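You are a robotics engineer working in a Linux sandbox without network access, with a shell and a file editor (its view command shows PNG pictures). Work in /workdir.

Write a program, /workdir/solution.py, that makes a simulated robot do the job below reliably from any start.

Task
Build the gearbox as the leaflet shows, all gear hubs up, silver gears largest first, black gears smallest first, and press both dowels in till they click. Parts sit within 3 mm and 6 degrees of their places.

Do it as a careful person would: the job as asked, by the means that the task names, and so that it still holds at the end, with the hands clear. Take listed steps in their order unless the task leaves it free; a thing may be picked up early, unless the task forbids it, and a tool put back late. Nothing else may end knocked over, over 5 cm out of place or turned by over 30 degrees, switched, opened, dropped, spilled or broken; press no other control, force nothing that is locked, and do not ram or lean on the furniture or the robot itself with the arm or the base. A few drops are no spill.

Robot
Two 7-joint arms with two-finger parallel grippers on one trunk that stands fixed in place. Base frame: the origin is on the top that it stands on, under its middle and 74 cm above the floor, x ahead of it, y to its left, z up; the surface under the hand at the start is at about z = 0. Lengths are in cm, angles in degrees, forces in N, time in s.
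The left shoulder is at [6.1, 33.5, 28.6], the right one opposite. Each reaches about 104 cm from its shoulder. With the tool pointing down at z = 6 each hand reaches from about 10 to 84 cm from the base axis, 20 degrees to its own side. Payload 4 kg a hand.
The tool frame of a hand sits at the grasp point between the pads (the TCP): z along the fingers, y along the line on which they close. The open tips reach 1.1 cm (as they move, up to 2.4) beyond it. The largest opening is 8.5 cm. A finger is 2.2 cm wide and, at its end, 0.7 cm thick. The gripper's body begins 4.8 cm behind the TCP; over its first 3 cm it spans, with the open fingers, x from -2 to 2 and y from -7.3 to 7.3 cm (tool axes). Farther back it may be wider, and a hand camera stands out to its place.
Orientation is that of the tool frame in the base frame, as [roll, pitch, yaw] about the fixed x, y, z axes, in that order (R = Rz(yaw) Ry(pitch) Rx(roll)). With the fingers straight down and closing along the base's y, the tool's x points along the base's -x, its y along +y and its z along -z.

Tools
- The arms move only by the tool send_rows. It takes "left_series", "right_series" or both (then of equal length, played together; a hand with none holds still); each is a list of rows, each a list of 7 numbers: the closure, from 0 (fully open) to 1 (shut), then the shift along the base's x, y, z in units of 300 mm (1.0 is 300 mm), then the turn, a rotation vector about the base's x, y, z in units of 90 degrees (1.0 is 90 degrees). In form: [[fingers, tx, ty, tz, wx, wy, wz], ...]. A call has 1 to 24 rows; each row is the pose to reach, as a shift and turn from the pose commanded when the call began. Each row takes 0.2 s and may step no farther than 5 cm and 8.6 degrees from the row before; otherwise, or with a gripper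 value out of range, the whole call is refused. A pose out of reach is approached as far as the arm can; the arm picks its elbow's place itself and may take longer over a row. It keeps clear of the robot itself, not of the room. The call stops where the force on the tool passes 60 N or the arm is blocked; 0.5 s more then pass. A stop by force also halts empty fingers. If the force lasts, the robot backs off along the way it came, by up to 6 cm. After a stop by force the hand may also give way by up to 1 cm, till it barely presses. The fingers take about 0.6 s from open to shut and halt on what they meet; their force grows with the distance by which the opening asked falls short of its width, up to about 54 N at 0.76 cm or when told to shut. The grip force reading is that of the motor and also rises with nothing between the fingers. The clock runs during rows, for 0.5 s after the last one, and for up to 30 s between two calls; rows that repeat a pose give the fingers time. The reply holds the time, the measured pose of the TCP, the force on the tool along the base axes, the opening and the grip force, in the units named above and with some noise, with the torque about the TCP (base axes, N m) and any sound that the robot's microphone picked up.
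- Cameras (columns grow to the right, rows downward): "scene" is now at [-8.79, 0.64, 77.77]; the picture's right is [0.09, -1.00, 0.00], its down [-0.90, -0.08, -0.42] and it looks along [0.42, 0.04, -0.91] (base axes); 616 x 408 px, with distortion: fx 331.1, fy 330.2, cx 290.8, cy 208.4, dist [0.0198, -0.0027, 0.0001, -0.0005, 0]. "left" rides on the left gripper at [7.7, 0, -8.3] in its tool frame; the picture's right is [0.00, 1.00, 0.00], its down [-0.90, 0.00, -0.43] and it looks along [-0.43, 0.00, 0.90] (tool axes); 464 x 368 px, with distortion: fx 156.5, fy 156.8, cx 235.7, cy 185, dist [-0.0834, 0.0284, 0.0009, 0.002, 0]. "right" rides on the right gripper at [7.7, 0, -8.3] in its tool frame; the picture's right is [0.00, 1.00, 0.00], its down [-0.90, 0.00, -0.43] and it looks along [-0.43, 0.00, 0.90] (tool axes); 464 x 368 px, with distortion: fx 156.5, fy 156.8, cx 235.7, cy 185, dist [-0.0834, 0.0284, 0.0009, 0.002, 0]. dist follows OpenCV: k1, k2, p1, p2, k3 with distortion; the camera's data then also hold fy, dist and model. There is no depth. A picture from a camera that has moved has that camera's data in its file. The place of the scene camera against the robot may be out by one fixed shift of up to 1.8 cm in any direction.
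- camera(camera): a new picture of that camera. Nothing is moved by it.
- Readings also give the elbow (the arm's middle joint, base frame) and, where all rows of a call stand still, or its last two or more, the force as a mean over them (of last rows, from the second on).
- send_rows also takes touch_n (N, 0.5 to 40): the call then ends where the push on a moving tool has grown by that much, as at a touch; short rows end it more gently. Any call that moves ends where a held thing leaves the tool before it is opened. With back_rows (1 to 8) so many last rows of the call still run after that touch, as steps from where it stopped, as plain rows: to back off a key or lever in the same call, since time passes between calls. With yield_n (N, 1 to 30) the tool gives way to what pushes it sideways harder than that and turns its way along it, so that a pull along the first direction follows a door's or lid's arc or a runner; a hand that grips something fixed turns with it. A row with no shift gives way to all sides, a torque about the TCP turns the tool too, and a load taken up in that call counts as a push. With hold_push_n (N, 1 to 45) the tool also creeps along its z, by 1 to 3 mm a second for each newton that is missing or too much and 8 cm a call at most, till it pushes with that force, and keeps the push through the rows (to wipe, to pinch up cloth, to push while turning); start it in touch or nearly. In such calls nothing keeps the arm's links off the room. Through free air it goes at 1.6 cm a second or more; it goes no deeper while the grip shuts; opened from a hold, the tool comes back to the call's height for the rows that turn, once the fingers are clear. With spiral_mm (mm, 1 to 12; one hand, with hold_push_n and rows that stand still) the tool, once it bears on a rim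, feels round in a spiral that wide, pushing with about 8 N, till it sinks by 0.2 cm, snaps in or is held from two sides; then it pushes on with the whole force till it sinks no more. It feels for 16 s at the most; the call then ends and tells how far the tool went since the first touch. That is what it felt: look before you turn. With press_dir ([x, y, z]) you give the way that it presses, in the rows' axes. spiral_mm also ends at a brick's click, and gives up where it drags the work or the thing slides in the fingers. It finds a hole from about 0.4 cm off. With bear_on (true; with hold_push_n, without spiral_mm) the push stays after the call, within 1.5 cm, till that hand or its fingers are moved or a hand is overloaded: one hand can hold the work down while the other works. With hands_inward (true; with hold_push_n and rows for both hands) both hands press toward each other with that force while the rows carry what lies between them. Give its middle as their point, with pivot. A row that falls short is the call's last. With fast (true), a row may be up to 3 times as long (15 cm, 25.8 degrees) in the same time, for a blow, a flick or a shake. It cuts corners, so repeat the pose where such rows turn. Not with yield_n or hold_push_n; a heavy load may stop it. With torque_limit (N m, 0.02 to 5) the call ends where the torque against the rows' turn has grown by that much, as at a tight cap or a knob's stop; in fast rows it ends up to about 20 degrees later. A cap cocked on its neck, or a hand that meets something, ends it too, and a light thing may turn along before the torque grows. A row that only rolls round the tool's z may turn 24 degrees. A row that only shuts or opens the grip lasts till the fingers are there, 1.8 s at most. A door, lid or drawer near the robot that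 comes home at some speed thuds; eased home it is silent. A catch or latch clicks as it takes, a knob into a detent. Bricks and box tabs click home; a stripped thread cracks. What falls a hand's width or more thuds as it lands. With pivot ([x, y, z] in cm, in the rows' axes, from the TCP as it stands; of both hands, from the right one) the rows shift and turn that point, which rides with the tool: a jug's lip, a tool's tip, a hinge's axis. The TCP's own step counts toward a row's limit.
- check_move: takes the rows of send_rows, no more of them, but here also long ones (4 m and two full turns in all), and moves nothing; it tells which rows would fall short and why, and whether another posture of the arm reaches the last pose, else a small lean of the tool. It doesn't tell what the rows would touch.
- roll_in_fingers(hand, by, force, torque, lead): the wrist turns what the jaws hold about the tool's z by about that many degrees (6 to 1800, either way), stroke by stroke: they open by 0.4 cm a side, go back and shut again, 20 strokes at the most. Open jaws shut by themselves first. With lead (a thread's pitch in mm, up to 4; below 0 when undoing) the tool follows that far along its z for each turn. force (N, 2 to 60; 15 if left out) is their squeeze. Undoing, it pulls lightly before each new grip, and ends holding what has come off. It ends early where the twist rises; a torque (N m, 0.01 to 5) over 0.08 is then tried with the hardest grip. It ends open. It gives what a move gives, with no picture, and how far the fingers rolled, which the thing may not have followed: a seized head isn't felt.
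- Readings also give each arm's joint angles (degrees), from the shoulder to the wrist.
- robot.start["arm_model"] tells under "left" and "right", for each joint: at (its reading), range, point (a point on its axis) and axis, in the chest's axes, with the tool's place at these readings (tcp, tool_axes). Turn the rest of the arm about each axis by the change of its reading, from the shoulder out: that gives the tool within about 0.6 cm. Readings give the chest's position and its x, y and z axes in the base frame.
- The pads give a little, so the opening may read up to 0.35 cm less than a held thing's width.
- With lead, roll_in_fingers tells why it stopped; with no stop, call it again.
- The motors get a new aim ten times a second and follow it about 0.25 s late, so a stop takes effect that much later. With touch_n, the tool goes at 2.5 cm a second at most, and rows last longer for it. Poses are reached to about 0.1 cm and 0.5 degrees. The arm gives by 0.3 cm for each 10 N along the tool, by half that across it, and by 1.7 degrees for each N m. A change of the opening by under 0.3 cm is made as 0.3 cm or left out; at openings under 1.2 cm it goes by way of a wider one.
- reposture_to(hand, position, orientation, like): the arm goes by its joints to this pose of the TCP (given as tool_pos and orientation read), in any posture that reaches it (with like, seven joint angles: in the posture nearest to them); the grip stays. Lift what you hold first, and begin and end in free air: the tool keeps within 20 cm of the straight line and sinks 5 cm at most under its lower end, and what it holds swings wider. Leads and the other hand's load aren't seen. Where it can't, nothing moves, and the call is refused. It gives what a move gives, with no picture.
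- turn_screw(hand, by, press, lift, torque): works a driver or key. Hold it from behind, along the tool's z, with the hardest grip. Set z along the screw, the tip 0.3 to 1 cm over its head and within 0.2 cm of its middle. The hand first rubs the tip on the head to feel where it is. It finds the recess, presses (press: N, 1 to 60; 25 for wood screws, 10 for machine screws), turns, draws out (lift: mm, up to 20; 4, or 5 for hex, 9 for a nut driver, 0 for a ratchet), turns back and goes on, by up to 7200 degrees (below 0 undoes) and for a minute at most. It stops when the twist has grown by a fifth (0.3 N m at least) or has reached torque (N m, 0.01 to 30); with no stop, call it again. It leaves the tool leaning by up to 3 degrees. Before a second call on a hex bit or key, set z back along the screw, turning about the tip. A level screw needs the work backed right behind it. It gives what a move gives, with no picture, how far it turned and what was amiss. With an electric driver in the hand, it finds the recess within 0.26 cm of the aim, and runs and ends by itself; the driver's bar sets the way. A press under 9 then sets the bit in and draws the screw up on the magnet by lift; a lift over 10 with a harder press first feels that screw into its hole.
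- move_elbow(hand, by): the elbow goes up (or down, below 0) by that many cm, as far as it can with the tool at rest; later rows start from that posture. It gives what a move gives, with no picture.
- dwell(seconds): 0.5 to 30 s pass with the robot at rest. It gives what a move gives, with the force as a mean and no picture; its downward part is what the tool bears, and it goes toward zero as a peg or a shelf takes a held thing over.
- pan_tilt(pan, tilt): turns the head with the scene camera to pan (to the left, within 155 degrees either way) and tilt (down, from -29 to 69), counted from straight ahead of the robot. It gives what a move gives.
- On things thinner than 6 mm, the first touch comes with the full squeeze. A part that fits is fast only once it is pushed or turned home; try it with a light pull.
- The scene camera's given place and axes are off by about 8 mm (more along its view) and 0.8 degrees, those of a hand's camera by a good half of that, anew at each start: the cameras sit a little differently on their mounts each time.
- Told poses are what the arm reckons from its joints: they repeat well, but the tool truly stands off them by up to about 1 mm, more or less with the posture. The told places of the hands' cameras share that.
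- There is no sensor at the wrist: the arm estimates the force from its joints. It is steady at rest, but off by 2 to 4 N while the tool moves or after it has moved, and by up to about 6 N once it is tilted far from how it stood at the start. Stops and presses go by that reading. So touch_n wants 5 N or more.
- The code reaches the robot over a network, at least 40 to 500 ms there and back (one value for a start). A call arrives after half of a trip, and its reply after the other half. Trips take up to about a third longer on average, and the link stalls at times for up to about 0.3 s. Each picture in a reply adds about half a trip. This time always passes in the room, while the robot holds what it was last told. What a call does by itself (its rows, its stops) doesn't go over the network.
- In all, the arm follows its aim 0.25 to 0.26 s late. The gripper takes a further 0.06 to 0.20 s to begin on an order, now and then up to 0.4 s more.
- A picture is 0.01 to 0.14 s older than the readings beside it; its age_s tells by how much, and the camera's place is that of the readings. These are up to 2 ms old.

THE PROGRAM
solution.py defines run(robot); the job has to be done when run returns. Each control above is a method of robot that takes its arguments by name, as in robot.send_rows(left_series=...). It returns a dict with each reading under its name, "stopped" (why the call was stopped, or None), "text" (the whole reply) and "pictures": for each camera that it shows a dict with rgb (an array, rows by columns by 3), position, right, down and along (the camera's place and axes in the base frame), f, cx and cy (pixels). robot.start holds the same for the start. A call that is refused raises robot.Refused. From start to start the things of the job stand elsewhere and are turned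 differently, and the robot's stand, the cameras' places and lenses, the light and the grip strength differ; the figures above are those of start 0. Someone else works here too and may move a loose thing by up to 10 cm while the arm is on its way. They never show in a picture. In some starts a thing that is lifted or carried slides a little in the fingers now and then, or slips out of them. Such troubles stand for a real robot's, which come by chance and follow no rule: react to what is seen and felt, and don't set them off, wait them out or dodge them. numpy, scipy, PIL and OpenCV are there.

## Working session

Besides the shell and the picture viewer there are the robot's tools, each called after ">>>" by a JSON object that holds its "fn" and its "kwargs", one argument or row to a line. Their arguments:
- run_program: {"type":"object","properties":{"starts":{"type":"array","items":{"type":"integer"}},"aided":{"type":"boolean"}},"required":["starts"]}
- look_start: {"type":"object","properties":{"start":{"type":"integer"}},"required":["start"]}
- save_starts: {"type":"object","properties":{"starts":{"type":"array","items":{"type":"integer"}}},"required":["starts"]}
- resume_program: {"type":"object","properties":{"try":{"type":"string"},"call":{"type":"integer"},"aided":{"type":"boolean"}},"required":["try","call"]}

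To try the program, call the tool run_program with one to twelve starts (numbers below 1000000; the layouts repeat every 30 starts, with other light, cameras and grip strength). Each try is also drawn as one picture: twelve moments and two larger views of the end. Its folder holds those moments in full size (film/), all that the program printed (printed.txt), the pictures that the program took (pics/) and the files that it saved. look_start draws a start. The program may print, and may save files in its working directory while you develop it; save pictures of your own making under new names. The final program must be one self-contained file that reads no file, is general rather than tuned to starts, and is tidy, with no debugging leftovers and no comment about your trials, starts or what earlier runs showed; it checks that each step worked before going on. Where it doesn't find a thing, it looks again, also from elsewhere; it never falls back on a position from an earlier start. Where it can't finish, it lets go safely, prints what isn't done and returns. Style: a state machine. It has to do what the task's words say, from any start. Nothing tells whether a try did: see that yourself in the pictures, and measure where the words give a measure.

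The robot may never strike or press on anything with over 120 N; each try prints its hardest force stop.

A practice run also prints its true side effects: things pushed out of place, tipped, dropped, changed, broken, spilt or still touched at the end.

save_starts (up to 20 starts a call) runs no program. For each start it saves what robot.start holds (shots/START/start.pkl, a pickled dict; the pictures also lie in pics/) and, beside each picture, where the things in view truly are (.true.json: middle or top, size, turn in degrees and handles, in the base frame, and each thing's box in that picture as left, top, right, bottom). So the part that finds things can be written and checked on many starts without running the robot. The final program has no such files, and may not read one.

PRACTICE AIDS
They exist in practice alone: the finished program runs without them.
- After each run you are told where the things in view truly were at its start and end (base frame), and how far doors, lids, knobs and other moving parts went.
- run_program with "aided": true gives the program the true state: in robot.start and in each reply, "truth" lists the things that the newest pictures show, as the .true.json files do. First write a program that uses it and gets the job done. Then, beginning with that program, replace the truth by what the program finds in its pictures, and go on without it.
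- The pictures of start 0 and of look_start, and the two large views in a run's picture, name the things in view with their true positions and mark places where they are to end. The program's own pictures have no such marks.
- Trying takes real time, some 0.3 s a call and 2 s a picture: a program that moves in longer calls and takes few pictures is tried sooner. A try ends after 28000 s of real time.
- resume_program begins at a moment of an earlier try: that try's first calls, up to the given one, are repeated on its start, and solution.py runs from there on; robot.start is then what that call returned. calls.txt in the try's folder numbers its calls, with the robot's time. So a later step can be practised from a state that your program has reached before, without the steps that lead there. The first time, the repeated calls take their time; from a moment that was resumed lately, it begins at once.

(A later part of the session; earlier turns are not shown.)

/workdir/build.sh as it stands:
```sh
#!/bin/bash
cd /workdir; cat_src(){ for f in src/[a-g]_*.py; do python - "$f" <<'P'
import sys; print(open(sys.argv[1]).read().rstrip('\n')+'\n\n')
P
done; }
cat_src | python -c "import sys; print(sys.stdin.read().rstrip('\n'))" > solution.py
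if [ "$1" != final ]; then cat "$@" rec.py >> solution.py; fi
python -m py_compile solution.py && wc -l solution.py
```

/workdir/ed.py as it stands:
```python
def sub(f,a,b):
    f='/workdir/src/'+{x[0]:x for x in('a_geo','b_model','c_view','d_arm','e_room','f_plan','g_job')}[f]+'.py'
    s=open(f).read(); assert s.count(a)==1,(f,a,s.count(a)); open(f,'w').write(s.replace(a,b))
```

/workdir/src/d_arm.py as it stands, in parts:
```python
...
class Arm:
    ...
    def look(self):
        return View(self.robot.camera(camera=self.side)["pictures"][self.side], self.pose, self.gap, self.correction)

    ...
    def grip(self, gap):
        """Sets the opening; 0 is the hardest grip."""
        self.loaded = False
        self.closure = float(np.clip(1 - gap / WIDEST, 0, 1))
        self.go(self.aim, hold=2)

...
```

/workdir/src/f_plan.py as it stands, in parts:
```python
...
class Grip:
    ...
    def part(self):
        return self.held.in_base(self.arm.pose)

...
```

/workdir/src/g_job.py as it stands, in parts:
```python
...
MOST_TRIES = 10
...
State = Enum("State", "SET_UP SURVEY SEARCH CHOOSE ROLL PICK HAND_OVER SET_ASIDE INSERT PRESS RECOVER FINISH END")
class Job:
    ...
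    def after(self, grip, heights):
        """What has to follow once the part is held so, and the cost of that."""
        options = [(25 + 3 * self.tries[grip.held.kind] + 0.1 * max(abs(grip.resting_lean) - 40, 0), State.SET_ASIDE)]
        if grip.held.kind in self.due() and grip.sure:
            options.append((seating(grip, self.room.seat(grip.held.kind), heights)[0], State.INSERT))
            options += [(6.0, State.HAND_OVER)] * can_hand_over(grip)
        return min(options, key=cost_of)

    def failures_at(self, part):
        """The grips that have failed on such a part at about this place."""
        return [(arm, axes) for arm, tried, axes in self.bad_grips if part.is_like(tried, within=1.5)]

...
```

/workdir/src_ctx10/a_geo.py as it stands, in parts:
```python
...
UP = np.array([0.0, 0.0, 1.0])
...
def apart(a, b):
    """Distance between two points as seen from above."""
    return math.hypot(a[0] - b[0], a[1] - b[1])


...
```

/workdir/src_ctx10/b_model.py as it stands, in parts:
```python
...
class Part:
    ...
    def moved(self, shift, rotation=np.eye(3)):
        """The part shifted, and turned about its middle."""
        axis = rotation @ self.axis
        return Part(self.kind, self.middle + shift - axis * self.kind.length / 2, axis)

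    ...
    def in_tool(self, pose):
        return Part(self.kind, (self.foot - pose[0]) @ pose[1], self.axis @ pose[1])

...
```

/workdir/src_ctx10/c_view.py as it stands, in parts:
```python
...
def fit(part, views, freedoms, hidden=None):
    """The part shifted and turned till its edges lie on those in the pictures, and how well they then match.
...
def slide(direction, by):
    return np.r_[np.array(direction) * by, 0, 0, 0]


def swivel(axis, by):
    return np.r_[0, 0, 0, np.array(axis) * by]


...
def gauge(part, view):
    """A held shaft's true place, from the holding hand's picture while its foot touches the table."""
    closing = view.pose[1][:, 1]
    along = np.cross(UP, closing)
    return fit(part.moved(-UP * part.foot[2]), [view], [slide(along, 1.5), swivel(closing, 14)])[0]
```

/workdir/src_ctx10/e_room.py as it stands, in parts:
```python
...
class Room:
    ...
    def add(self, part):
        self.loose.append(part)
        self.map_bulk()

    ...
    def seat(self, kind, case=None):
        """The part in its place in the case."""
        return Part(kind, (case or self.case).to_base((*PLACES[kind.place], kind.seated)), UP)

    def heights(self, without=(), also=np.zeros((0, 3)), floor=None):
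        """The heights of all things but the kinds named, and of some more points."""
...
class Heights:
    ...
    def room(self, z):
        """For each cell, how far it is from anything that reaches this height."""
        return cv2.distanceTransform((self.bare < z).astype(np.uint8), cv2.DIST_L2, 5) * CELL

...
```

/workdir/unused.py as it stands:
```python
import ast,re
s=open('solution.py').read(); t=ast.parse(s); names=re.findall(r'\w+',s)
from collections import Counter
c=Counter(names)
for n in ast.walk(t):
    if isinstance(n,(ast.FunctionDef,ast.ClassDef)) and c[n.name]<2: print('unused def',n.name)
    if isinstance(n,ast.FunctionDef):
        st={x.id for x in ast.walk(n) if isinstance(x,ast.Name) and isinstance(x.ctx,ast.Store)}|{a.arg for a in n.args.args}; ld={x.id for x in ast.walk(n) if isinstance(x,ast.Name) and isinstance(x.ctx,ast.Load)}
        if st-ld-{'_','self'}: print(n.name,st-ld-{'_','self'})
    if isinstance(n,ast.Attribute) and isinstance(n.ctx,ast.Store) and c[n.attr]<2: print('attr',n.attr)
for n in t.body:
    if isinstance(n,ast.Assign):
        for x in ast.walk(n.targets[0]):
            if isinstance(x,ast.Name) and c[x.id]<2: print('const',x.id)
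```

```bash
cd /workdir && sed -n 300,520p src/e_room.py; cat src/f_plan.py
```

```text
        for aslant in (False, True):
            guesses, judged = [], []
            for _, guess in sorted(self.scan(kind, aslant, floor, doubts), key=cost_of):
                if len(guesses) < 20 and all(np.linalg.norm(guess.middle - other.middle) > 0.6 for other in guesses):
                    guesses.append(guess)
                    part, cost = self.judge(guess, floor, floor.props(guess))
                    judged.append((cost + doubts[cells(guess.middle)] + oddity(guess), part))
            judged.sort(key=cost_of)
            distinct = [part for i, (cost, part) in enumerate(judged)
                        if cost < -0.15 and all(apart(part.middle, better.middle) > 1.5 for _, better in judged[:i])]
            yield from distinct[:3]

    def examine(self, guess, views):
        """A suspected part fitted to new, close pictures, and how badly it matches them."""
        self.views = self.views + views
        floor = self.heights(floor=self.built)
        ways = [guess] + [guess.flipped()] * (guess.kind.form == "gear" or guess.is_lying_shaft)
        judged = [(*self.judge(floor.settled(way), floor), 0.0) for way in ways]
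        judged += [(*self.judge(way, floor, propped=True), 0.04 if floor.props(guess) else 0.15) for way in ways]
        return min(judged, key=lambda option: option[1] + option[2])[:2]

    def add(self, part):
        self.loose.append(part)
        self.map_bulk()

    def part(self, kind):
        return next((part for part in self.loose if part.kind == kind), None)

    def in_case(self, part):
        return bool(self.inside[cells(part.middle)] and part.middle[2] > FLOOR_Z)

    def pair_off(self, kinds):
        """Of two like parts, gives each the place to which it has the better way."""
        twins = [part for part in self.loose if part.kind in kinds and part.kind.name == kinds[0].name]
        if len(twins) == 2:
            ways = [[exposure(self.case, part.middle, self.seat(other.kind).foot) for other in twins] for part in twins]
            if ways[0][1] + ways[1][0] < ways[0][0] + ways[1][1] - 0.5:
                twins[0].kind, twins[1].kind = twins[1].kind, twins[0].kind

    def uppermost(self, part):
        """The part itself, or the one that lies on it."""
        return next((other for other in self.loose if apart(other.middle, part.middle) < part.kind.radius + 0.3
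                     and other.middle[2] > part.middle[2] + 0.7 and other.skin()[:, 2].min() > 0.5), part)

    def confirm(self, part, view):
        """The part's exact place in a close picture, or None where it is not there."""
        floor = self.heights(without=[part.kind], floor=self.built)
        if self.in_case(part) or floor.hides(part.middle, view.position) or view.behind_hand(part.middle):
            return part
        near, far = (fit(part, [view], freedoms_of(part, by), floor.hides) for by in (0.35, 1.0))
        seen, score = far if far[1] > near[1] + 0.04 else near
        if score - 0.1 * off_colour(seen, [view]) - 0.1 * mat_showing(seen, [view]) > 0.15:
            return seen

    def free_spots(self, arm):
        """Places on the table with room around them, and of those the ones that the arm reaches with ease."""
        places, spots = lattice(range(14, 50, 2), range(-48, 49, 2), [0]), []
        room = self.heights().room(0.1)[cells(places)]
        stretch = np.abs(np.linalg.norm((places - arm.shoulder)[:, :2], axis=1) - 38)
        for i in np.argsort(0.15 * np.maximum(stretch - 10, 0) + 0.01 * stretch - np.minimum(room, 7)):
            if len(spots) < (18 if room[i] > 4.2 else 8) and all(apart(places[i], spot) > 5 for spot in spots):
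                spots.append(places[i])
        return spots

    def seat(self, kind, case=None):
        """The part in its place in the case."""
        return Part(kind, (case or self.case).to_base((*PLACES[kind.place], kind.seated)), UP)

    def heights(self, without=(), also=np.zeros((0, 3)), floor=None):
        """The heights of all things but the kinds named, and of some more points."""
        heights = (self.fixed if floor is None else floor).copy()
        np.maximum.at(heights, cells(also), also[:, 2])
        for part in self.loose + [self.seat(kind) for kind in self.fitted]:
            if part.kind not in without:
                skin = part.skin(0.18)
                np.maximum.at(heights, cells(skin), skin[:, 2])
        return Heights(heights)


class Salvage:
    """The search for a part that has fallen into the case, by what has changed since pictures of the empty case."""

    def __init__(self, room, earlier):
        self.room, self.floor = room, room.heights(floor=room.built)
        middle, corners = room.case.to_base((0, 4, SEAT_Z)), room.case.to_base([(*corner, SEAT_Z) for corner in PLATE])
        self.views = []
        for view, old in ((view, old) for view in room.views for old in earlier if view is not old):
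            same = np.linalg.norm(view.position - old.position) < 0.3 and np.abs(view.axes - old.axes).max() < 0.01
            if same and view.beside_hand(middle) and apart(view.position, middle) < 24:
                warp = cv2.getPerspectiveTransform(*(np.float32(each.project(corners)) for each in (old, view)))
                self.views.append(self.reduced(view, cv2.warpPerspective(old.colour, warp, view.grey.shape[::-1])))

    def reduced(self, view, before):
        """A picture with its colours taken relative to those before, and the fitted parts blanked out."""
        view, blank = copy(view), np.zeros(view.grey.shape, np.uint8)
        change = 0.45 * np.log((view.colour + 0.05) / (before + 0.05))
        view.features = change + 2 * (change - change.mean(2, keepdims=True))
        for kind in self.room.fitted:
            pixels = np.round(view.project(self.room.seat(kind).skin(0.08))).astype(int)
            blank[tuple(pixels[view.in_picture(pixels)].T[::-1])] = 1
        view.features[cv2.dilate(blank, np.ones((3, 3))) > 0] = np.nan
        return view

    def shows(self, view, points):
        return view.beside_hand(points) & ~self.floor.hides(points, view.position)

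    @staticmethod
    def sameness(view, points):
        """The share of the points (..., point, 3) at which a picture has not changed."""
        change = np.linalg.norm(view.sample(view.features, view.project(points)), axis=-1)
        return np.nan_to_num(1 - np.minimum(change / 0.15, 1), nan=0.2).mean(-1)

    def costs(self, shape, middles, views, showing, width):
        """How ill a part matches the pictures at each of the middles; its shape is given about the origin."""
        skin = shape.skin(0.6)
        gaps = middles[:, 2:] + skin[:, 2] - self.floor.bare[cells(middles[:, None] + skin)]
        sunk = (gaps < -0.4).mean(1)
        resting, (total, count) = (sunk < 0.15) & (gaps.min(1) < 0.4), np.zeros((2, len(middles)))
        for view, shown in zip(views, showing & resting):
            if shown.any():
                at, eye = middles[shown], view.position - middles[shown].mean(0)
                lines, is_edge = shape.pattern(eye)
                total[shown] += (0.22 * off_tone(shape, tone(shape, view, at))
                                 + 0.4 * self.sameness(view, face_points(shape, eye) + at[:, None])
                                 - pattern_match(view, shape, lines[:, ::2] + at[:, None, None], is_edge, width))
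                count += shown
        return np.where(resting, 0.6 * sunk + total / (count + 0.3), math.inf)

    def cost(self, part, views):
        showing = np.array([self.shows(view, part.middle[None]) for view in views])
        return self.costs(part.moved(-part.middle), part.middle[None], views, showing, 1.0)[0]

    def ranked(self, kind, middles, views):
        """The best ways in which a kind could rest at about one of the middles, each with its cost."""
        patches, options, guesses = np.floor(middles / 6) @ (100, 1, 0), [], []
        for here in (middles[patches == patch] for patch in np.unique(patches)):
            showing = np.array([self.shows(view, here) for view in views])
            for axis in attitudes(kind, False) + attitudes(kind, True):
                shape = Part(kind, -axis * kind.length / 2, axis)
                costs = self.costs(shape, here, views, showing, 1.5)
                options += [(costs[i], shape.moved(here[i])) for i in np.argsort(costs)[:4] if costs[i] < 0]
        for _, guess in sorted(options, key=cost_of):
            if len(guesses) < 16 and all(np.linalg.norm(guess.middle - other.middle) > 0.6
                                         or guess.axis @ other.axis < 0.8 for other in guesses):
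                guesses.append(guess)
        for by in (0.8, 0.5):
            guesses = [fit(guess, nearest_views(views, guess, self.floor, 5) or views,
                           freedoms_of(guess, by, propped=True), self.floor.hides)[0] for guess in guesses]
        return sorted(((self.cost(guess, views), guess) for guess in guesses), key=cost_of)

    def suspects(self, kind):
        """Where in the case a part may be."""
        spots = GRID[::2, ::2][self.room.inside[::2, ::2]]
        middles = np.concatenate([spots + UP * z for z in np.arange(FLOOR_Z + 0.5, 13, 0.4)])
        seen = np.zeros(len(middles), bool)
        for view in self.views:
            showing = self.shows(view, middles)
            keep = ~showing | (self.sameness(view, middles[:, None] + circle(0.6 * kind.radius, 0, 6)) < 0.4)
            middles, seen = middles[keep], (seen | showing)[keep]
        ranked = self.ranked(kind, middles[seen], self.views)
        return [part for i, (cost, part) in enumerate(ranked)
                if cost < -0.25 and all(apart(part.middle, better.middle) > 2 for _, better in ranked[:i])][:2]

    def examine(self, guess, views):
        """A suspected part fitted to close pictures as well, and how badly it matches what has changed."""
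        views = [self.reduced(view, 3.0) for view in views] + self.views
        ranked = self.ranked(guess.kind, guess.middle + lattice(*[np.arange(-4, 5) * 0.4] * 3), views)
        return (ranked[0][1], self.cost(ranked[0][1], self.views)) if ranked and self.views else (guess, 0.0)


class Heights:
    """How high things stand at each place, and so whether a hand is clear of them."""
    MARGINS = (0.2, 0.4, 0.8, 1.6)

    def __init__(self, heights):
        self.bare = heights
        self.grown = [cv2.dilate(heights, disc(margin)) for margin in self.MARGINS]

    def gaps(self, points, level):
        """How far each point could go straight down and still keep that level's margin."""
        below = self.grown[level][cells(points)]
        return points[..., 2] - below - (below > 0) * self.MARGINS[level] * 0.4

    def headroom(self, points, level=0):
        return float(self.gaps(points, level).min())

    def room(self, z):
        """For each cell, how far it is from anything that reaches this height."""
        return cv2.distanceTransform((self.bare < z).astype(np.uint8), cv2.DIST_L2, 5) * CELL

    def hides(self, points, eye):
        """Which points something stands in front of."""
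        ray = points[..., None, :] + unit(eye - points)[..., None, :] * np.arange(0.6, 9, 0.4)[:, None]
        return (self.bare[cells(ray)] > ray[..., 2]).any(-1)

    def props(self, part):
        """Whether a part is aslant, or what it rests on is uneven."""
        skin = part.skin(0.4)
        under = self.bare[cells(skin)]
        return 0.15 < abs(part.axis[2]) < 0.99 or np.ptp(np.where(under < skin[:, 2].max(), under, under.min())) > 0.3

    def settled(self, part):
        """The part resting level on whatever is under it."""
        skin = at_rest(part).skin(0.4)
        under = self.bare[cells(skin[skin[:, 2] < 0.1])]
        return at_rest(part).moved(UP * under[under <= max(under.min(), part.middle[2] - 0.1)].max())

    def sunk(self, part):
        """The share of a part that would be inside other things."""
        skin = part.skin(0.4)
        return float((self.bare[cells(skin)] > skin[:, 2] + 0.3).mean())

    def tightness(self, points):
        """0 with ample room, more the closer the points come to anything, and infinite where they touch."""
        crowded = [(self.gaps(points, level) < 0).sum() for level in range(4)]
        return math.inf if crowded[0] else float(np.sqrt(crowded[1:]) @ (0.6, 0.2, 0.05))


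# ---------------------------------------------------------------- planning

YAWS = range(0, 360, 15)
LEANS = (0, 12, -12, 24, -24, 34, -34)
ROLLS = (0, 10, -10, 20, -20, 30, -30)


@dataclass
class Grip:
    """A way for an arm to hold a part: the part in the tool's axes, its width, and the opening for coming at it."""
    arm: Arm
    held: Part
    width: float
    opening: float
    sure: bool              # whether it is known well enough how the part sits in the fingers
    shallow: float = 0.0    # how much deeper the fingers should go if nothing is felt in their way

    @property
    def lean(self):
        """The lean of the hand at which the part stands upright."""
        return heading((-self.held.axis[2], -self.held.axis[0]))

    @property
    def endwise(self):
        return abs(self.held.axis[1]) > 0.5

    @property
    def resting_lean(self):
        """The lean of the hand at which the part could rest on the table, lying or on end."""
        rests = (0, 90, -90) if self.held.kind.is_rod else (180 * (abs(self.lean) > 100),)
        return 0 if self.endwise else min((wrap(self.lean - rest) for rest in rests), key=abs)

    @property
    def bites(self):
        """Whether the pads reach past enough of a rod's axis, or near enough to where a stray disc is widest."""
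        if self.held.kind.is_rod:
            x, _, z = self.held.at(np.arange(0, self.held.kind.length, 0.1)[:, None]).T
            return ((np.abs(x) < 1.1) & (z < tip_reach(self.width))).sum() > 6
        x, y, z = self.held.skin().T
        between_pads = (np.abs(x) < 0.85) & (z < tip_reach(self.width) - 0.25)
        return self.sure or y[between_pads].max(initial=0) > 0.44 * self.width

    @property
    def hand(self):
        """Points on the hand with the fingers open and with them shut on the part."""
        return np.concatenate([hand_points(self.opening), hand_points(round(self.width, 1))])

    @property
    def laden(self):
        """Points on the shut hand and on the part in it."""
        return np.concatenate([hand_points(round(self.width, 1)), self.held.skin(0.7)])

    @property
    def part(self):
        return self.held.in_base(self.arm.pose)

    def pose(self, part, axes):
        """The hand's pose with these axes that brings what it holds to the given part's place."""
        return part.middle - axes @ self.held.middle, axes

    def hover(self, part, axes):
        """The pose from which the hand comes down on the part."""
        pose = self.pose(part, axes)
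        return raised(pose, 1.6 + part.skin()[:, 2].max() - placed(self.hand, pose)[:, 2].min())


def pinches(part, cramped=False):
    """Where the fingertips can close on a part: the point, the width, the yaws, leans and rolls, and a cost."""
    kind, up = part.kind, part.axis * np.sign(part.axis[2] + 1e-6)
    yaws = YAWS if abs(part.axis[2]) > 0.97 else (heading(part.axis), heading(-part.axis))
    leans, rolls = (LEANS + (40, -40, 46, -46), ROLLS) if cramped else (LEANS, (0,))
    if not kind.is_rod:
        yield part.at(0.5) - UP * (0.98 - 0.6 * up[2]), 2 * kind.radius, (yaws, leans, [0]), 0.0
        if kind.form == "gear" and part.axis[2] > 0.97:
            yield part.at(1.08), 2 * kind.discs[1][0], (yaws, [0], [0]), 4.0
    elif abs(part.axis[2]) > 0.7:
        top = part.middle + up * kind.length / 2
        yield top - up * (1.6 if kind.form == "shaft" else 0.9), 2 * kind.discs[-1][0], (yaws, leans, [0]), 0.0
    elif kind.form == "shaft":
        for share in (0.45, 0.6, 0.3)[:1 + 2 * cramped]:
            yield (part.at(max(kind.discs[1][1] + 1.45, share * kind.length)) - UP * 0.7, 2 * kind.discs[2][0],
                   (yaws, leans, rolls), abs(share - 0.45) * 10)
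    else:
        yield part.at(0.05) - UP * 0.48, 2 * kind.radius, (yaws, leans if cramped else [0], rolls), 0.0
        yield part.middle - UP * 0.48, 2 * kind.radius, (yaws, leans, rolls), 0.0
        for aside, skew in lattice((0, 0.4, -0.4, 0.75, -0.75, 1, -1), (0, 12, -12, 24, -24)) if cramped else [(0, 0)]:
            across = rot_z(yaws[0] + 90 + skew)[:, 0]
            yield (part.middle - UP * 0.45 + aside * across, float(np.ptp(part.skin(0.2) @ np.cross(UP, across))),
                   ([heading(across)], (0, 6, -6, 12, -12, 20, -20), [0]), 1.0 + 5 * aside ** 2 + abs(skew) / 20)


def pinching(arm, part, point, width, axes, play, sidelong=0.0):
    """The grip that has the fingertips at the point, and comes at it with so much play."""
    held = part.in_tool((point - axes @ (sidelong, 0, tip_reach(width)), axes))
    return Grip(arm, held, width, round(width + play, 1), sure=not part.is_stray)


def grips(arm, part, heights, cramped):
    """Every way in which the arm can take the part where it is: the cost, the grip and the hand's axes."""
    on_end, by_feel = abs(part.axis[2]) > 0.7, cramped and part.kind.form == "dowel"
    ways, wedged = [part] + [part.flipped()] * part.kind.is_even, part.is_stray and not part.kind.is_rod
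    play = (0.6 if cramped else 1.4 if part.kind.is_rod else 1.0) * (1.5 if wedged else 1)
    shifts, most_lift = ((0, 0.45, -0.45, 0.9, -0.9), 1.6) if wedged else ([0], 0.4)
    for way in [max(ways, key=lambda way: way.axis[2])] if on_end else ways:
        for point, width, angles, cost in pinches(way, cramped):
            for yaw, lean, roll, shift in lattice(*angles, shifts):
                axes = facing(yaw, lean, roll)
                sidelong = np.interp(abs(lean), (0, 20, 34, 46), (0, 0.5, 0.5, 0.8)) * np.sign(lean) + shift
                tips = point + at_height(axes[:, 2], 0) * 0.48 * (roll != 0)
                grip = pinching(arm, way, tips, width, axes, play, 0.0 if part.kind.is_rod and on_end else sidelong)
                pose = grip.pose(way, axes)
                effort = arm.effort(pose, raised(pose, 6)) + arm.trespass(point)
                if effort == math.inf:
                    continue
                hand = placed(grip.hand, pose)
                lift = max(0.0, 0.11 - heights.headroom(hand))
                grip.shallow = max(lift - 0.18, 0.01) * by_feel
                grip.held = way.in_tool(raised(pose, grip.shallow or lift))
                if (grip.shallow or lift) < most_lift and grip.bites:
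                    awkwardness = (abs(lean) + abs(roll)) / 15 + 4 * lift + 3 * abs(shift)
                    yield cost + effort + awkwardness + heights.tightness(hand + UP * lift), grip, axes


def rollings(arm, part, heights):
    """Ways to roll a lying rod into the open under the shut fingertips: the cost, the arm, its pose and its stroke."""
    along, shares = unit(at_height(part.axis, 0)), np.linspace(0, 1, 5)[:, None, None]
    across, spine = np.cross(UP, along), part.at(np.linspace(0, part.kind.length, 7)[:, None])
    top = part.middle + UP * (part.kind.radius_at(part.kind.length / 2) + tip_reach(0))
    room = heights.room(part.middle[2] - 0.2)
    for by, x, y, yaw in lattice((0.5, -0.5, 0.9, -0.9), (0, 0.5, -0.5, 1, -1), (0, 0.45, -0.45), (90, -90)):
        gain = room[cells(spine + by * across)].min() - room[cells(spine)].min()
        if gain > 0.15 and abs(y + by) < 1:
            pose, stroke = (top + x * along + y * across, facing(heading(along) + yaw)), 2 * by * across
            cost = arm.effort(pose, raised(pose, 6)) + arm.trespass(top) + abs(x) - 3 * gain
            yield cost + 0.1 * heights.tightness(placed(hand_points(0), pose) + shares * stroke), arm, pose, stroke


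def seating(grip, seat, heights):
    """The best way to bring the held part to its seat: the cost, the hand's axes, and how far short it has to stop.

    Stopping short costs dearly, since a gear that falls the rest of the way may jump off its shaft.
    """
    best, most = (math.inf, None, 0), {"gear": 2.0, "ring": 1.5, "bearing": 0.6}.get(seat.kind.form, 0.2)
    if grip.endwise or abs(grip.lean) > 45:
        return best
    points = grip.hand
    off_axis = np.linalg.norm(np.cross(points - grip.held.foot, grip.held.axis), axis=1)
    points = points[(off_axis < 1) | (off_axis > seat.kind.radius * (not seat.kind.is_rod))]
    for yaw in YAWS:
        pose = grip.pose(seat, facing(yaw, grip.lean))
        effort = grip.arm.effort(pose, raised(pose, 16 - seat.foot[2]))
        if effort < math.inf:
            hand = placed(points, pose)
            short = max(0.0, 0.01 - heights.headroom(hand))
            cost = effort + 11 * short ** 2 + heights.tightness(hand + UP * short)
            if short < most and cost < best[0]:
                best = cost, pose[1], short
    return best


def pressing(arm, top, gap, heights):
    """The pose in which the fingertips, this far apart, bear on a point with the most room around the hand."""
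    def cost(pose):
        turning = Rotation.from_matrix(pose[1] @ arm.axes.T).magnitude()
        return arm.effort(pose, raised(pose, 6)) + heights.tightness(placed(hand_points(gap), pose)) + 0.5 * turning

    return min(((top + UP * tip_reach(gap), facing(yaw)) for yaw in YAWS), key=cost)


def settings_down(grip, start, seat, spots, heights):
    """Poses that bring the held part to rest on one of the spots, first those from which it can best be taken again."""
    def retaking(pose):
        return grip.arm.effort(pose) + grip.arm.trespass(pose[0]) + heights.tightness(placed(hand_points(2.6), pose))

    lean, laden, options = np.clip(grip.resting_lean, -46, 46), grip.laden, []
    bulk = np.r_[grip.hand, grip.held.skin(0.7)]
    for spot in spots:
        carrying = exposure(grip.arm.case, start, spot, seat.foot)
        for axes in (facing(yaw, lean) for yaw in YAWS):
            pose = spot - axes @ grip.held.middle, axes
            pose = raised(pose, -placed(laden, pose)[:, 2].min())
            axis = axes @ grip.held.axis
            cost = grip.arm.effort(pose, raised(pose, 8)) + carrying
            if cost < math.inf:
                lies = grip.held.kind.is_rod and abs(axis[2]) < 0.7
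                ends = [axis] + [-axis] * grip.held.kind.is_even if lies else [-axes[:, 0], axes[:, 0]]
                cost += min(retaking((at_height(spot - 1.5 * end, 2.7), facing(heading(end)))) for end in ends)
                options.append((cost + heights.tightness(placed(bulk, raised(pose, 0.2))), pose))
    return [pose for cost, pose in sorted(options, key=cost_of) if cost < math.inf]


def can_hand_over(grip):
    """Whether the other hand can take the part from this grip and have it upright."""
    kind = grip.held.kind
    if kind.is_rod:
        return bool(not grip.endwise and abs(grip.lean - 90) < 22 and grip.held.at(kind.length)[0] < -2.1)
    return kind.form == "gear" and abs(grip.lean) > 150


def meetings(grip, taker, seat, heights):
    """Places for a handover, the best first: the cost, the giver's pose, the taker's grip and its axes."""
    giver, kind, found = grip.arm, grip.held.kind, []
    upright = standing(kind, (0, 0, 0))
    point, width, *_ = list(pinches(upright))[-1]
    taking = pinching(taker, upright, point, width, facing(0), play=3.0 if kind.form == "shaft" else 2.0)
    tipped = 0 if kind.is_rod else 90
    lean = wrap(grip.lean - tipped)
    for x, y, z, aside in lattice(range(14, 43, 7), range(-24, 25, 8), (15, 19, 24), range(-60, 61, 15)):
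        yaw = aside - 90 * giver.sign
        giving = np.array([x, y, z]) - facing(yaw, lean) @ grip.held.middle, facing(yaw, lean)
        cost = giver.effort(giving, backed(giving, 5))
        if cost < math.inf:
            part = grip.held.in_base(giving)
            cost += 0.15 * z + 3 * over_case(giver.case, part.middle, margin=4)
            cost += heights.tightness(placed(grip.hand, giving))
            cost += exposure(giver.case, giver.position, part.middle, seat.foot)
            for axes in (facing(yaw + by, tipped) for by in ((-90, 90) if kind.is_rod else (180,))):
                pose = taking.pose(part, axes)
                total = cost + taker.effort(pose, backed(pose, 5)) + heights.tightness(placed(taking.hand, pose))
                found += [(total, giving, taking, axes)] * bool(total < math.inf)
    return sorted(found, key=cost_of)


def over_case(case, points, margin=0.5):
    local = case.to_local(points)[..., :2]
    return ((local > np.min(PLATE, 0) - margin) & (local < np.max(PLATE, 0) + margin)).all(-1)


def exposure(case, *stops):
    """A cost for carrying a part straight from stop to stop: a little for the length, more for that over the case."""
    legs = zip(stops, stops[1:])
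    return sum(apart(a, b) * (0.02 + 0.24 * over_case(case, np.linspace(a, b, 20)).mean()) for a, b in legs)


def route(arm, start, goal, points, heights, loaded=False):
    """The best clear way between two poses, as its cost and its poses; a load is kept low, and beside the case."""
    best, ends = (math.inf, None), (start[0][2], goal[0][2])
    tipping, usual = abs(start[1][2, 2] - goal[1][2, 2]) > 0.4, min(ends) if loaded else min(max(ends), 20)
    for bulge, haste in lattice((0, 6, -6, 12, -12), (0, 0.3, -0.3) if tipping else (0,)):
        level_way = arm.arc(raised(start, -ends[0]), raised(goal, -ends[1]), bulge, haste, fineness=3)
        swept = np.array([placed(points, pose) for pose in level_way])
        track = np.array([position for position, _ in level_way])
        length = np.linalg.norm(np.diff(track, axis=0), axis=1) @ (1 + 8 * loaded * over_case(arm.case, track[1:]))
        for level, lowest, caution in ((3, usual, 0.0), (1, usual, 3.0), (1, min(ends), 6.0)):
            z = max(0.8 - heights.headroom(swept, level), lowest)
            way = [raised(pose, z) for pose in level_way[::3]]
            climb = sum(max(z - end, 0) for end in ends)
            cost = caution + 0.15 * climb + 0.03 * length + arm.effort(*way[1:], goal)
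            if cost < best[0]:
                best = cost, way[:1] + way + way[-1:] + [goal]
    return best
```

```bash
cd /workdir && cp -r src src_ctx11 && cat q4.py && python - <<'P'
from ed import sub
sub('e', '''    return [axis for axis in axes if not kind.is_even or axis @ (0, 1e-3, 1) >= 0]
''', '''    lowest = 0 if kind.is_even else -0.7 if kind.is_rod else -2     # a shaft does not stay on its head
    return [axis for axis in axes if axis @ (0, 1e-3, 1) >= lowest]
''')
sub('c', '''    along = np.cross(UP, closing)
    return fit(part.moved(-UP * part.foot[2]), [view], [slide(along, 1.5), swivel(closing, 14)])[0]''',
'''    lever = part.kind.length / 2 - 0.8
    about_fingers = swivel(closing, 14) + slide(np.cross(part.axis, closing), lever * math.radians(14))
    return fit(part.moved(-UP * part.foot[2]), [view], [about_fingers, slide(np.cross(UP, closing), 0.3)])[0]''')
sub('f', '''    shallow: float = 0.0    # how much deeper the fingers should go if nothing is felt in their way
''', '''    shallow: float = 0.0    # how much deeper the fingers should go if nothing is felt in their way
    gauged: bool = False    # whether the part's place in the fingers has been measured since it was taken
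''')
sub('g', '''            grip.held, grip.sure = gauge(grip.part, arm.look()).in_tool(arm.pose), True
            if self.tries[kind] < MOST_TRIES and self.after(grip, self.room.heights())[1] is State.INSERT:
                return State.INSERT
''', '''            hopeful = self.tries[kind] < MOST_TRIES and not grip.gauged
            grip.held, grip.sure, grip.gauged = gauge(grip.part, arm.look()).in_tool(arm.pose), True, True
            if hopeful and self.after(grip, self.room.heights())[1] is State.INSERT:
                return State.INSERT
''')
sub('g', '''        return State.CHOOSE if self.tries[kind] < MOST_TRIES else State.FINISH

    def gate''', '''        if self.tries[kind] >= MOST_TRIES:
            return State.FINISH
        return State.SURVEY if self.room.loose[-1].is_lying_shaft else State.CHOOSE

    def gate''')
sub('g', '''        self.lost = set()       # kinds that have slipped out of the fingers since their seats were last felt
''', '''        self.lost = Counter()   # mishaps with a part since it slipped out of the fingers, till its seat is felt
''')
sub('g', '''                if isinstance(trouble, Dropped):
                    self.lost.add(self.kind)
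''', '''                if isinstance(trouble, Dropped):
                    self.lost[self.kind] = 1
                elif self.kind in self.lost:
                    self.lost[self.kind] += 1
''')
sub('g', '''        return kind in self.lost and bool(unseen or self.failures_at(part)
                                          or apart(part.middle, self.room.seat(kind).foot) < 0.8)
''', '''        return kind in self.lost and bool(unseen or self.lost[kind] > 1 or self.failures_at(part)
                                          or apart(part.middle, self.room.seat(kind).foot) < 0.8)
''')
sub('g', '''        self.lost.remove(kind)
''', '''        del self.lost[kind]
''')
P
awk 'length>120' src/*.py; python unused.py
```

```text
from dev import *
def cases():
    out=[]
    for m in sorted(glob.glob('runs/*/moves.txt')):
        d=os.path.dirname(m)
        for l in open(m):
            w=l.split()
            if len(w)==4 and w[1]=='PIC' and w[3]=='set_aside':
                f=f'{d}/p{int(w[2]):03d}.pkl'
                if not os.path.exists(f): continue
                r=pickle.load(open(f,'rb'))
                if not r.get('ex') or not r['ex'].get('held'): continue
                v=loadv(f); v.correct(pickle.load(open(f'{d}/{v.side}.cal','rb'))[2]); k=next(k for k in KINDS if k.name==r['ex']['kind'][0])
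                t=[t for t in v.truth if t['name']==k.name]
                if t and k.form=='shaft': out.append((d[5:]+':'+w[2],v,Part(k,*r['ex']['held'][:2]),(np.array(t[0]['centre'])-v.pose[0])@v.pose[1]))
    return out
def swung(part,view,by=14):
    closing=view.pose[1][:,1]; along=np.cross(UP,closing); part=part.moved(-UP*part.foot[2]); lever=part.kind.length/2-0.8
    f=swivel(closing,by); f[:3]=np.cross(closing,-part.axis)*lever*math.radians(by)
    return f,along,part
def variant(slack):
    def g(part,view):
        f,along,part=swung(part,view)
        return fit(part,[view],[f]+[slide(along,slack)]*(slack>0))[0]
    return g
if __name__=='__main__':
  for name,v,held,true in cases():
    part=held.in_base(v.pose); row=[]
    for g in (lambda p,v:p,gauge,variant(0),variant(.3)):
        h=g(part,v).in_tool(v.pose); row.append('%5.2f %5.1f° f%5.2f'%(h.middle[0]-true[0],heading((-h.axis[2],-h.axis[0])),h.foot[0]))
    print('%-18s %-6s true %5.2f |'%(name,held.kind.place,true[0]),' | '.join(row))
unused def set_up
unused def choose
unused def pick
unused def hand_over
unused def set_aside
unused def press
unused def recover
unused def finish
tag {'s'}
```

```bash
cd /workdir && ./build.sh && timeout 500 python q4.py 2>&1 | tail -30
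```

```text
2194 solution.py
023_start61:29     kick   true -0.12 |  0.12   0.0° f 0.00 | -0.14   0.2° f-0.25 | -0.05  -3.3° f-0.39 | -0.14   0.2° f-0.25
030_start148:58    kick   true  0.09 | -0.09   0.0° f 0.00 | -0.08  -2.3° f-0.13 | -0.13  -0.8° f-0.09 | -0.08  -2.3° f-0.13
035_start178:64    lay    true  0.04 | -0.04   0.0° f 0.00 |  0.07  -1.2° f 0.00 | -0.01   0.5° f 0.08 |  0.07  -1.2° f 0.00
039_start170:55    kick   true  0.12 | -0.12   0.0° f 0.00 | -0.01  -3.1° f-0.09 | -0.13  -0.2° f-0.02 | -0.01  -3.1° f-0.09
039_start170:83    main   true  0.10 | -0.10   0.0° f 0.00 | -0.01  -1.5° f-0.07 | -0.09   0.1° f 0.03 | -0.01  -1.5° f-0.07
039_start187:60    lay    true -0.08 |  0.08   0.0° f-0.00 | -0.14   0.5° f-0.17 | -0.02  -1.3° f-0.23 | -0.14   0.5° f-0.17
039_start192:65    lay    true -0.33 |  0.33   0.0° f-0.00 | -0.07  -2.5° f-0.62 | -0.01  -4.3° f-0.72 | -0.07  -2.5° f-0.62
039_start192:67    lay    true -0.51 |  0.11  -2.5° f-0.63 |  0.02  -5.7° f-1.01 | -0.04  -4.5° f-0.96 |  0.02  -5.7° f-1.01
047_start198:36    kick   true -0.03 |  0.03   0.0° f 0.00 |  0.01  -2.8° f-0.20 | -0.04  -1.5° f-0.17 |  0.01  -2.8° f-0.20
047_start205:55    kick   true  0.07 | -0.07   0.0° f 0.00 | -0.04  -1.7° f-0.08 | -0.12  -0.9° f-0.11 | -0.04  -1.7° f-0.08
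048_start225:61    lay    true -0.13 |  0.13   0.0° f 0.00 |  0.06  -0.6° f-0.12 |  0.08  -0.6° f-0.10 |  0.06  -0.6° f-0.12
049_start228:40    kick   true  0.17 | -0.17   0.0° f 0.00 | -0.02  -2.4° f-0.01 | -0.11   1.1° f 0.13 | -0.02  -2.4° f-0.01
049_start229:40    kick   true  0.43 |  0.01  12.0° f 1.23 | -0.05  10.7° f 1.09 | -0.08  12.2° f 1.15 | -0.05  10.7° f 1.09
056_start222:68    main   true -0.12 |  0.12   0.0° f 0.00 |  0.02  -2.1° f-0.31 | -0.15  -2.9° f-0.57 |  0.02  -2.1° f-0.31
056_start222:70    main   true  0.01 | -0.50   5.0° f 0.03 | -0.43   6.4° f 0.25 | -0.41   6.1° f 0.23 | -0.43   6.4° f 0.25
056_start222:72    main   true  0.08 | -0.49   6.4° f 0.26 | -0.42   6.9° f 0.37 | -0.43   7.2° f 0.40 | -0.42   6.9° f 0.37
056_start222:74    main   true  0.21 | -0.54   6.9° f 0.38 | -0.48   8.6° f 0.62 | -0.44   7.9° f 0.59 | -0.48   8.6° f 0.62
056_start236:70    kick   true -0.07 |  0.07   0.0° f-0.00 |  0.09  -1.3° f-0.06 | -0.01  -1.4° f-0.17 |  0.09  -1.3° f-0.06
```

```bash
cd /workdir && ./build.sh final && python -c "import solution" && cp solution.py final_v1.py
```

```text
2130 solution.py
```

>>> {"fn": "run_program", "kwargs": {
  "starts": [237,238,239,240]
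}}

```text
start 237: the program ran to its end; ended at 980 s after 480 calls; force stops 0; side effects: none; picture: runs/057_start237/film.png
truly, at the start (base frame, cm): black mainshaft middle [41.8, -22.6, 6.7], turned -87.0 degrees; silver layshaft middle [42.0, -27.6, 6.0], turned -87.0 degrees; short kick spindle middle [48.5, -20.3, 3.8], turned 148.0 degrees; largest silver gear middle [17.5, -9.5, 0.8], turned -81.0 degrees; large silver gear middle [46.5, 13.3, 0.8], turned 36.0 degrees; medium silver gear middle [38.0, 25.7, 0.8], turned -122.0 degrees; small silver gear middle [30.7, 24.8, 0.8], turned -51.0 degrees; small black gear middle [48.3, 4.4, 0.8], turned 10.0 degrees; medium black gear middle [17.2, 13.7, 0.8], turned 26.0 degrees; large black gear middle [61.8, 33.0, 0.8], turned 174.0 degrees; kick pinion middle [56.8, -29.6, 0.8], turned 12.0 degrees; kick ratchet middle [23.1, -32.3, 0.5], turned 73.0 degrees; sealed bearing middle [47.9, -4.1, 0.5], turned -178.0 degrees; sealed bearing middle [41.7, -50.6, 0.5], turned 13.0 degrees; hollow dowel middle [26.5, -16.2, 0.6], turned -176.0 degrees; hollow dowel middle [27.9, -33.9, 0.6], turned -100.0 degrees
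truly, at the end (base frame, cm): black mainshaft middle [33.5, 1.4, 8.3], turned 33.0 degrees; silver layshaft middle [33.5, -2.8, 7.6], turned -102.0 degrees; short kick spindle middle [31.9, -7.3, 6.1], turned 132.0 degrees; largest silver gear middle [33.5, -2.8, 5.3], turned -24.0 degrees; large silver gear middle [33.5, -2.8, 6.9], turned -9.0 degrees; medium silver gear middle [33.5, -2.8, 8.5], turned -3.0 degrees; small silver gear middle [33.5, -2.8, 10.1], turned 63.0 degrees; small black gear middle [33.5, 1.4, 6.9], turned -4.0 degrees; medium black gear middle [33.5, 1.4, 8.5], turned -48.0 degrees; large black gear middle [33.5, 1.4, 10.1], turned 40.0 degrees; kick pinion middle [31.9, -7.3, 5.3], turned 103.0 degrees; kick ratchet middle [31.9, -7.3, 6.6], turned -93.0 degrees; sealed bearing middle [33.5, 1.4, 11.4], turned -163.0 degrees; sealed bearing middle [33.5, -2.8, 11.4], turned 13.0 degrees; hollow dowel middle [28.4, 5.2, 6.4], turned -49.0 degrees; hollow dowel middle [36.3, -8.1, 6.4], turned -150.0 degrees
The gearbox is built.

start 238: the program ran to its end; ended at 1268 s after 597 calls; force stops 0; side effects: none; picture: runs/057_start238/film.png
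truly, at the start (base frame, cm): black mainshaft middle [44.4, -32.3, 6.7], turned -107.0 degrees; silver layshaft middle [42.9, -37.1, 6.0], turned -107.0 degrees; short kick spindle middle [18.5, -36.7, 3.8], turned 157.0 degrees; largest silver gear middle [58.9, 19.4, 0.8], turned -70.0 degrees; large silver gear middle [15.3, -3.6, 0.8], turned 19.0 degrees; medium silver gear middle [35.8, 12.2, 0.8], turned -10.0 degrees; small silver gear middle [44.2, 22.2, 0.8], turned 145.0 degrees; small black gear middle [45.6, 7.8, 0.8], turned -70.0 degrees; medium black gear middle [28.6, 15.1, 0.8], turned -132.0 degrees; large black gear middle [17.5, 28.6, 0.8], turned -171.0 degrees; kick pinion middle [25.1, -27.7, 0.8], turned -31.0 degrees; kick ratchet middle [27.9, -42.7, 0.5], turned 96.0 degrees; sealed bearing middle [16.8, -19.1, 0.5], turned 100.0 degrees; sealed bearing middle [46.8, -4.8, 0.5], turned -56.0 degrees; hollow dowel middle [33.0, -22.2, 1.4], turned -72.0 degrees; hollow dowel middle [51.2, -17.6, 0.6], turned 73.0 degrees
truly, at the end (base frame, cm): black mainshaft middle [33.5, -8.6, 8.3], turned -33.0 degrees; silver layshaft middle [33.5, -12.8, 7.6], turned -77.0 degrees; short kick spindle middle [31.9, -17.3, 6.1], turned 142.0 degrees; largest silver gear middle [33.5, -12.8, 5.3], turned 54.0 degrees; large silver gear middle [33.5, -12.8, 6.9], turned -41.0 degrees; medium silver gear middle [33.5, -12.8, 8.5], turned 36.0 degrees; small silver gear middle [33.5, -12.8, 10.1], turned -171.0 degrees; medium black gear middle [33.5, -8.6, 8.5], turned -58.0 degrees; large black gear middle [33.5, -8.6, 10.1], turned -82.0 degrees; kick pinion middle [31.9, -17.3, 5.3], turned -166.0 degrees; kick ratchet middle [31.9, -17.2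, 6.6], turned 171.0 degrees; sealed bearing middle [33.5, -12.8, 11.4], turned -35.0 degrees; sealed bearing middle [33.5, -8.6, 11.4], turned -11.0 degrees; hollow dowel middle [36.3, -18.1, 6.4], turned 122.0 degrees; hollow dowel middle [28.4, -4.9, 6.4], turned -151.0 degrees; folded orange t-shirt middle [30.0, 70.8, 2.9], turned -89.0 degrees
PICK small black gear: it is not where it was seen
The gearbox is built.

start 239: the program ran to its end; ended at 1565 s after 774 calls; force stops 0; side effects: none; picture: runs/057_start239/film.png
truly, at the start (base frame, cm): black mainshaft middle [39.8, -18.9, 6.7], turned -89.0 degrees; silver layshaft middle [39.9, -23.9, 6.0], turned -89.0 degrees; short kick spindle middle [25.1, -27.0, 3.8], turned -55.0 degrees; largest silver gear middle [20.0, 11.5, 0.8], turned 156.0 degrees; large silver gear middle [8.3, 15.3, 0.8], turned -55.0 degrees; medium silver gear middle [43.8, 32.7, 0.8], turned 38.0 degrees; small silver gear middle [49.2, 43.3, 0.8], turned 9.0 degrees; small black gear middle [32.2, 22.3, 0.8], turned -168.0 degrees; medium black gear middle [35.6, 40.6, 0.8], turned -78.0 degrees; large black gear middle [25.1, 39.7, 0.8], turned 21.0 degrees; kick pinion middle [18.1, -11.3, 0.8], turned -38.0 degrees; kick ratchet middle [56.0, -20.4, 0.5], turned 122.0 degrees; sealed bearing middle [27.7, -18.0, 0.5], turned 168.0 degrees; sealed bearing middle [31.2, -25.3, 0.5], turned -102.0 degrees; hollow dowel middle [34.8, -11.9, 1.4], turned -77.0 degrees; hollow dowel middle [41.3, -42.1, 0.6], turned -19.0 degrees
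truly, at the end (base frame, cm): black mainshaft middle [33.5, 1.4, 8.3], turned -14.0 degrees; silver layshaft middle [33.5, -2.8, 7.6], turned -13.0 degrees; short kick spindle middle [31.9, -7.2, 6.1], turned 79.0 degrees; largest silver gear middle [33.5, -2.8, 5.3], turned 156.0 degrees; large silver gear middle [33.5, -2.8, 6.9], turned -69.0 degrees; medium silver gear middle [33.5, -2.8, 8.5], turned 83.0 degrees; small silver gear middle [33.5, -2.8, 10.1], turned -66.0 degrees; small black gear middle [33.5, 1.4, 6.9], turned -106.0 degrees; medium black gear middle [33.5, 1.4, 8.5], turned 162.0 degrees; large black gear middle [33.5, 1.4, 10.1], turned -84.0 degrees; kick pinion middle [31.8, -7.2, 5.3], turned 158.0 degrees; kick ratchet middle [31.9, -7.2, 6.6], turned -87.0 degrees; sealed bearing middle [33.5, 1.4, 11.4], turned 168.0 degrees; sealed bearing middle [33.5, -2.8, 11.4], turned -26.0 degrees; hollow dowel middle [36.2, -8.1, 6.4], turned 164.0 degrees; hollow dowel middle [28.4, 5.1, 6.5], turned 103.0 degrees
INSERT short kick spindle: it slipped out of the fingers
PICK small black gear: it is not where it was seen
INSERT large silver gear: it slipped out of the fingers
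The gearbox is built.

start 240: the program ran to its end; ended at 1072 s after 561 calls; force stops 0; side effects: none; picture: runs/057_start240/film.png
truly, at the start (base frame, cm): black mainshaft middle [39.5, -19.3, 6.7], turned -108.0 degrees; silver layshaft middle [37.9, -24.0, 6.0], turned -108.0 degrees; short kick spindle middle [26.5, -29.1, 3.8], turned 76.0 degrees; largest silver gear middle [32.8, 23.9, 0.8], turned 77.0 degrees; large silver gear middle [45.9, 39.0, 0.8], turned 89.0 degrees; medium silver gear middle [28.7, 32.0, 0.8], turned 136.0 degrees; small silver gear middle [42.2, 47.6, 0.8], turned 39.0 degrees; small black gear middle [18.0, 4.7, 0.8], turned -166.0 degrees; medium black gear middle [7.5, 15.9, 0.8], turned 87.0 degrees; large black gear middle [28.6, 44.3, 0.8], turned 79.0 degrees; kick pinion middle [14.5, -35.1, 0.8], turned -96.0 degrees; kick ratchet middle [51.8, -39.9, 0.5], turned -113.0 degrees; sealed bearing middle [22.3, -1.9, 0.5], turned -7.0 degrees; sealed bearing middle [42.7, 2.6, 0.5], turned -165.0 degrees; hollow dowel middle [23.5, -12.8, 0.6], turned 56.0 degrees; hollow dowel middle [48.4, -25.2, 0.6], turned 124.0 degrees
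truly, at the end (base frame, cm): black mainshaft middle [33.5, 1.4, 8.3], turned 11.0 degrees; silver layshaft middle [33.5, -2.8, 7.6], turned -34.0 degrees; short kick spindle middle [31.9, -7.2, 6.1], turned 107.0 degrees; largest silver gear middle [33.5, -2.8, 5.3], turned -27.0 degrees; large silver gear middle [33.5, -2.8, 6.9], turned 103.0 degrees; medium silver gear middle [33.5, -2.8, 8.5], turned -89.0 degrees; small silver gear middle [33.5, -2.8, 10.1], turned 39.0 degrees; small black gear middle [33.5, 1.4, 6.9], turned -61.0 degrees; medium black gear middle [33.5, 1.4, 8.5], turned -169.0 degrees; large black gear middle [33.5, 1.4, 10.1], turned -26.0 degrees; kick pinion middle [31.9, -7.2, 5.3], turned -126.0 degrees; kick ratchet middle [31.9, -7.2, 6.6], turned -8.0 degrees; sealed bearing middle [33.5, 1.4, 11.4], turned 113.0 degrees; sealed bearing middle [33.5, -2.8, 11.4], turned 135.0 degrees; hollow dowel middle [28.4, 5.2, 6.4], turned 153.0 degrees; hollow dowel middle [36.2, -8.1, 6.4], turned 179.0 degrees
SET_UP : the right camera's pictures of the case do not agree
The gearbox is built.
```

```bash
cd /workdir && ls runs | tail -5 && cmp solution.py final_v1.py && echo same && ls runs/057_start240 && cat runs/057_start240/printed.txt
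```

```text
056_start236
057_start237
057_start238
057_start239
057_start240
same
calls.txt
film
film.png
pics
printed.txt
solution.py
SET_UP : the right camera's pictures of the case do not agree
The gearbox is built.
```

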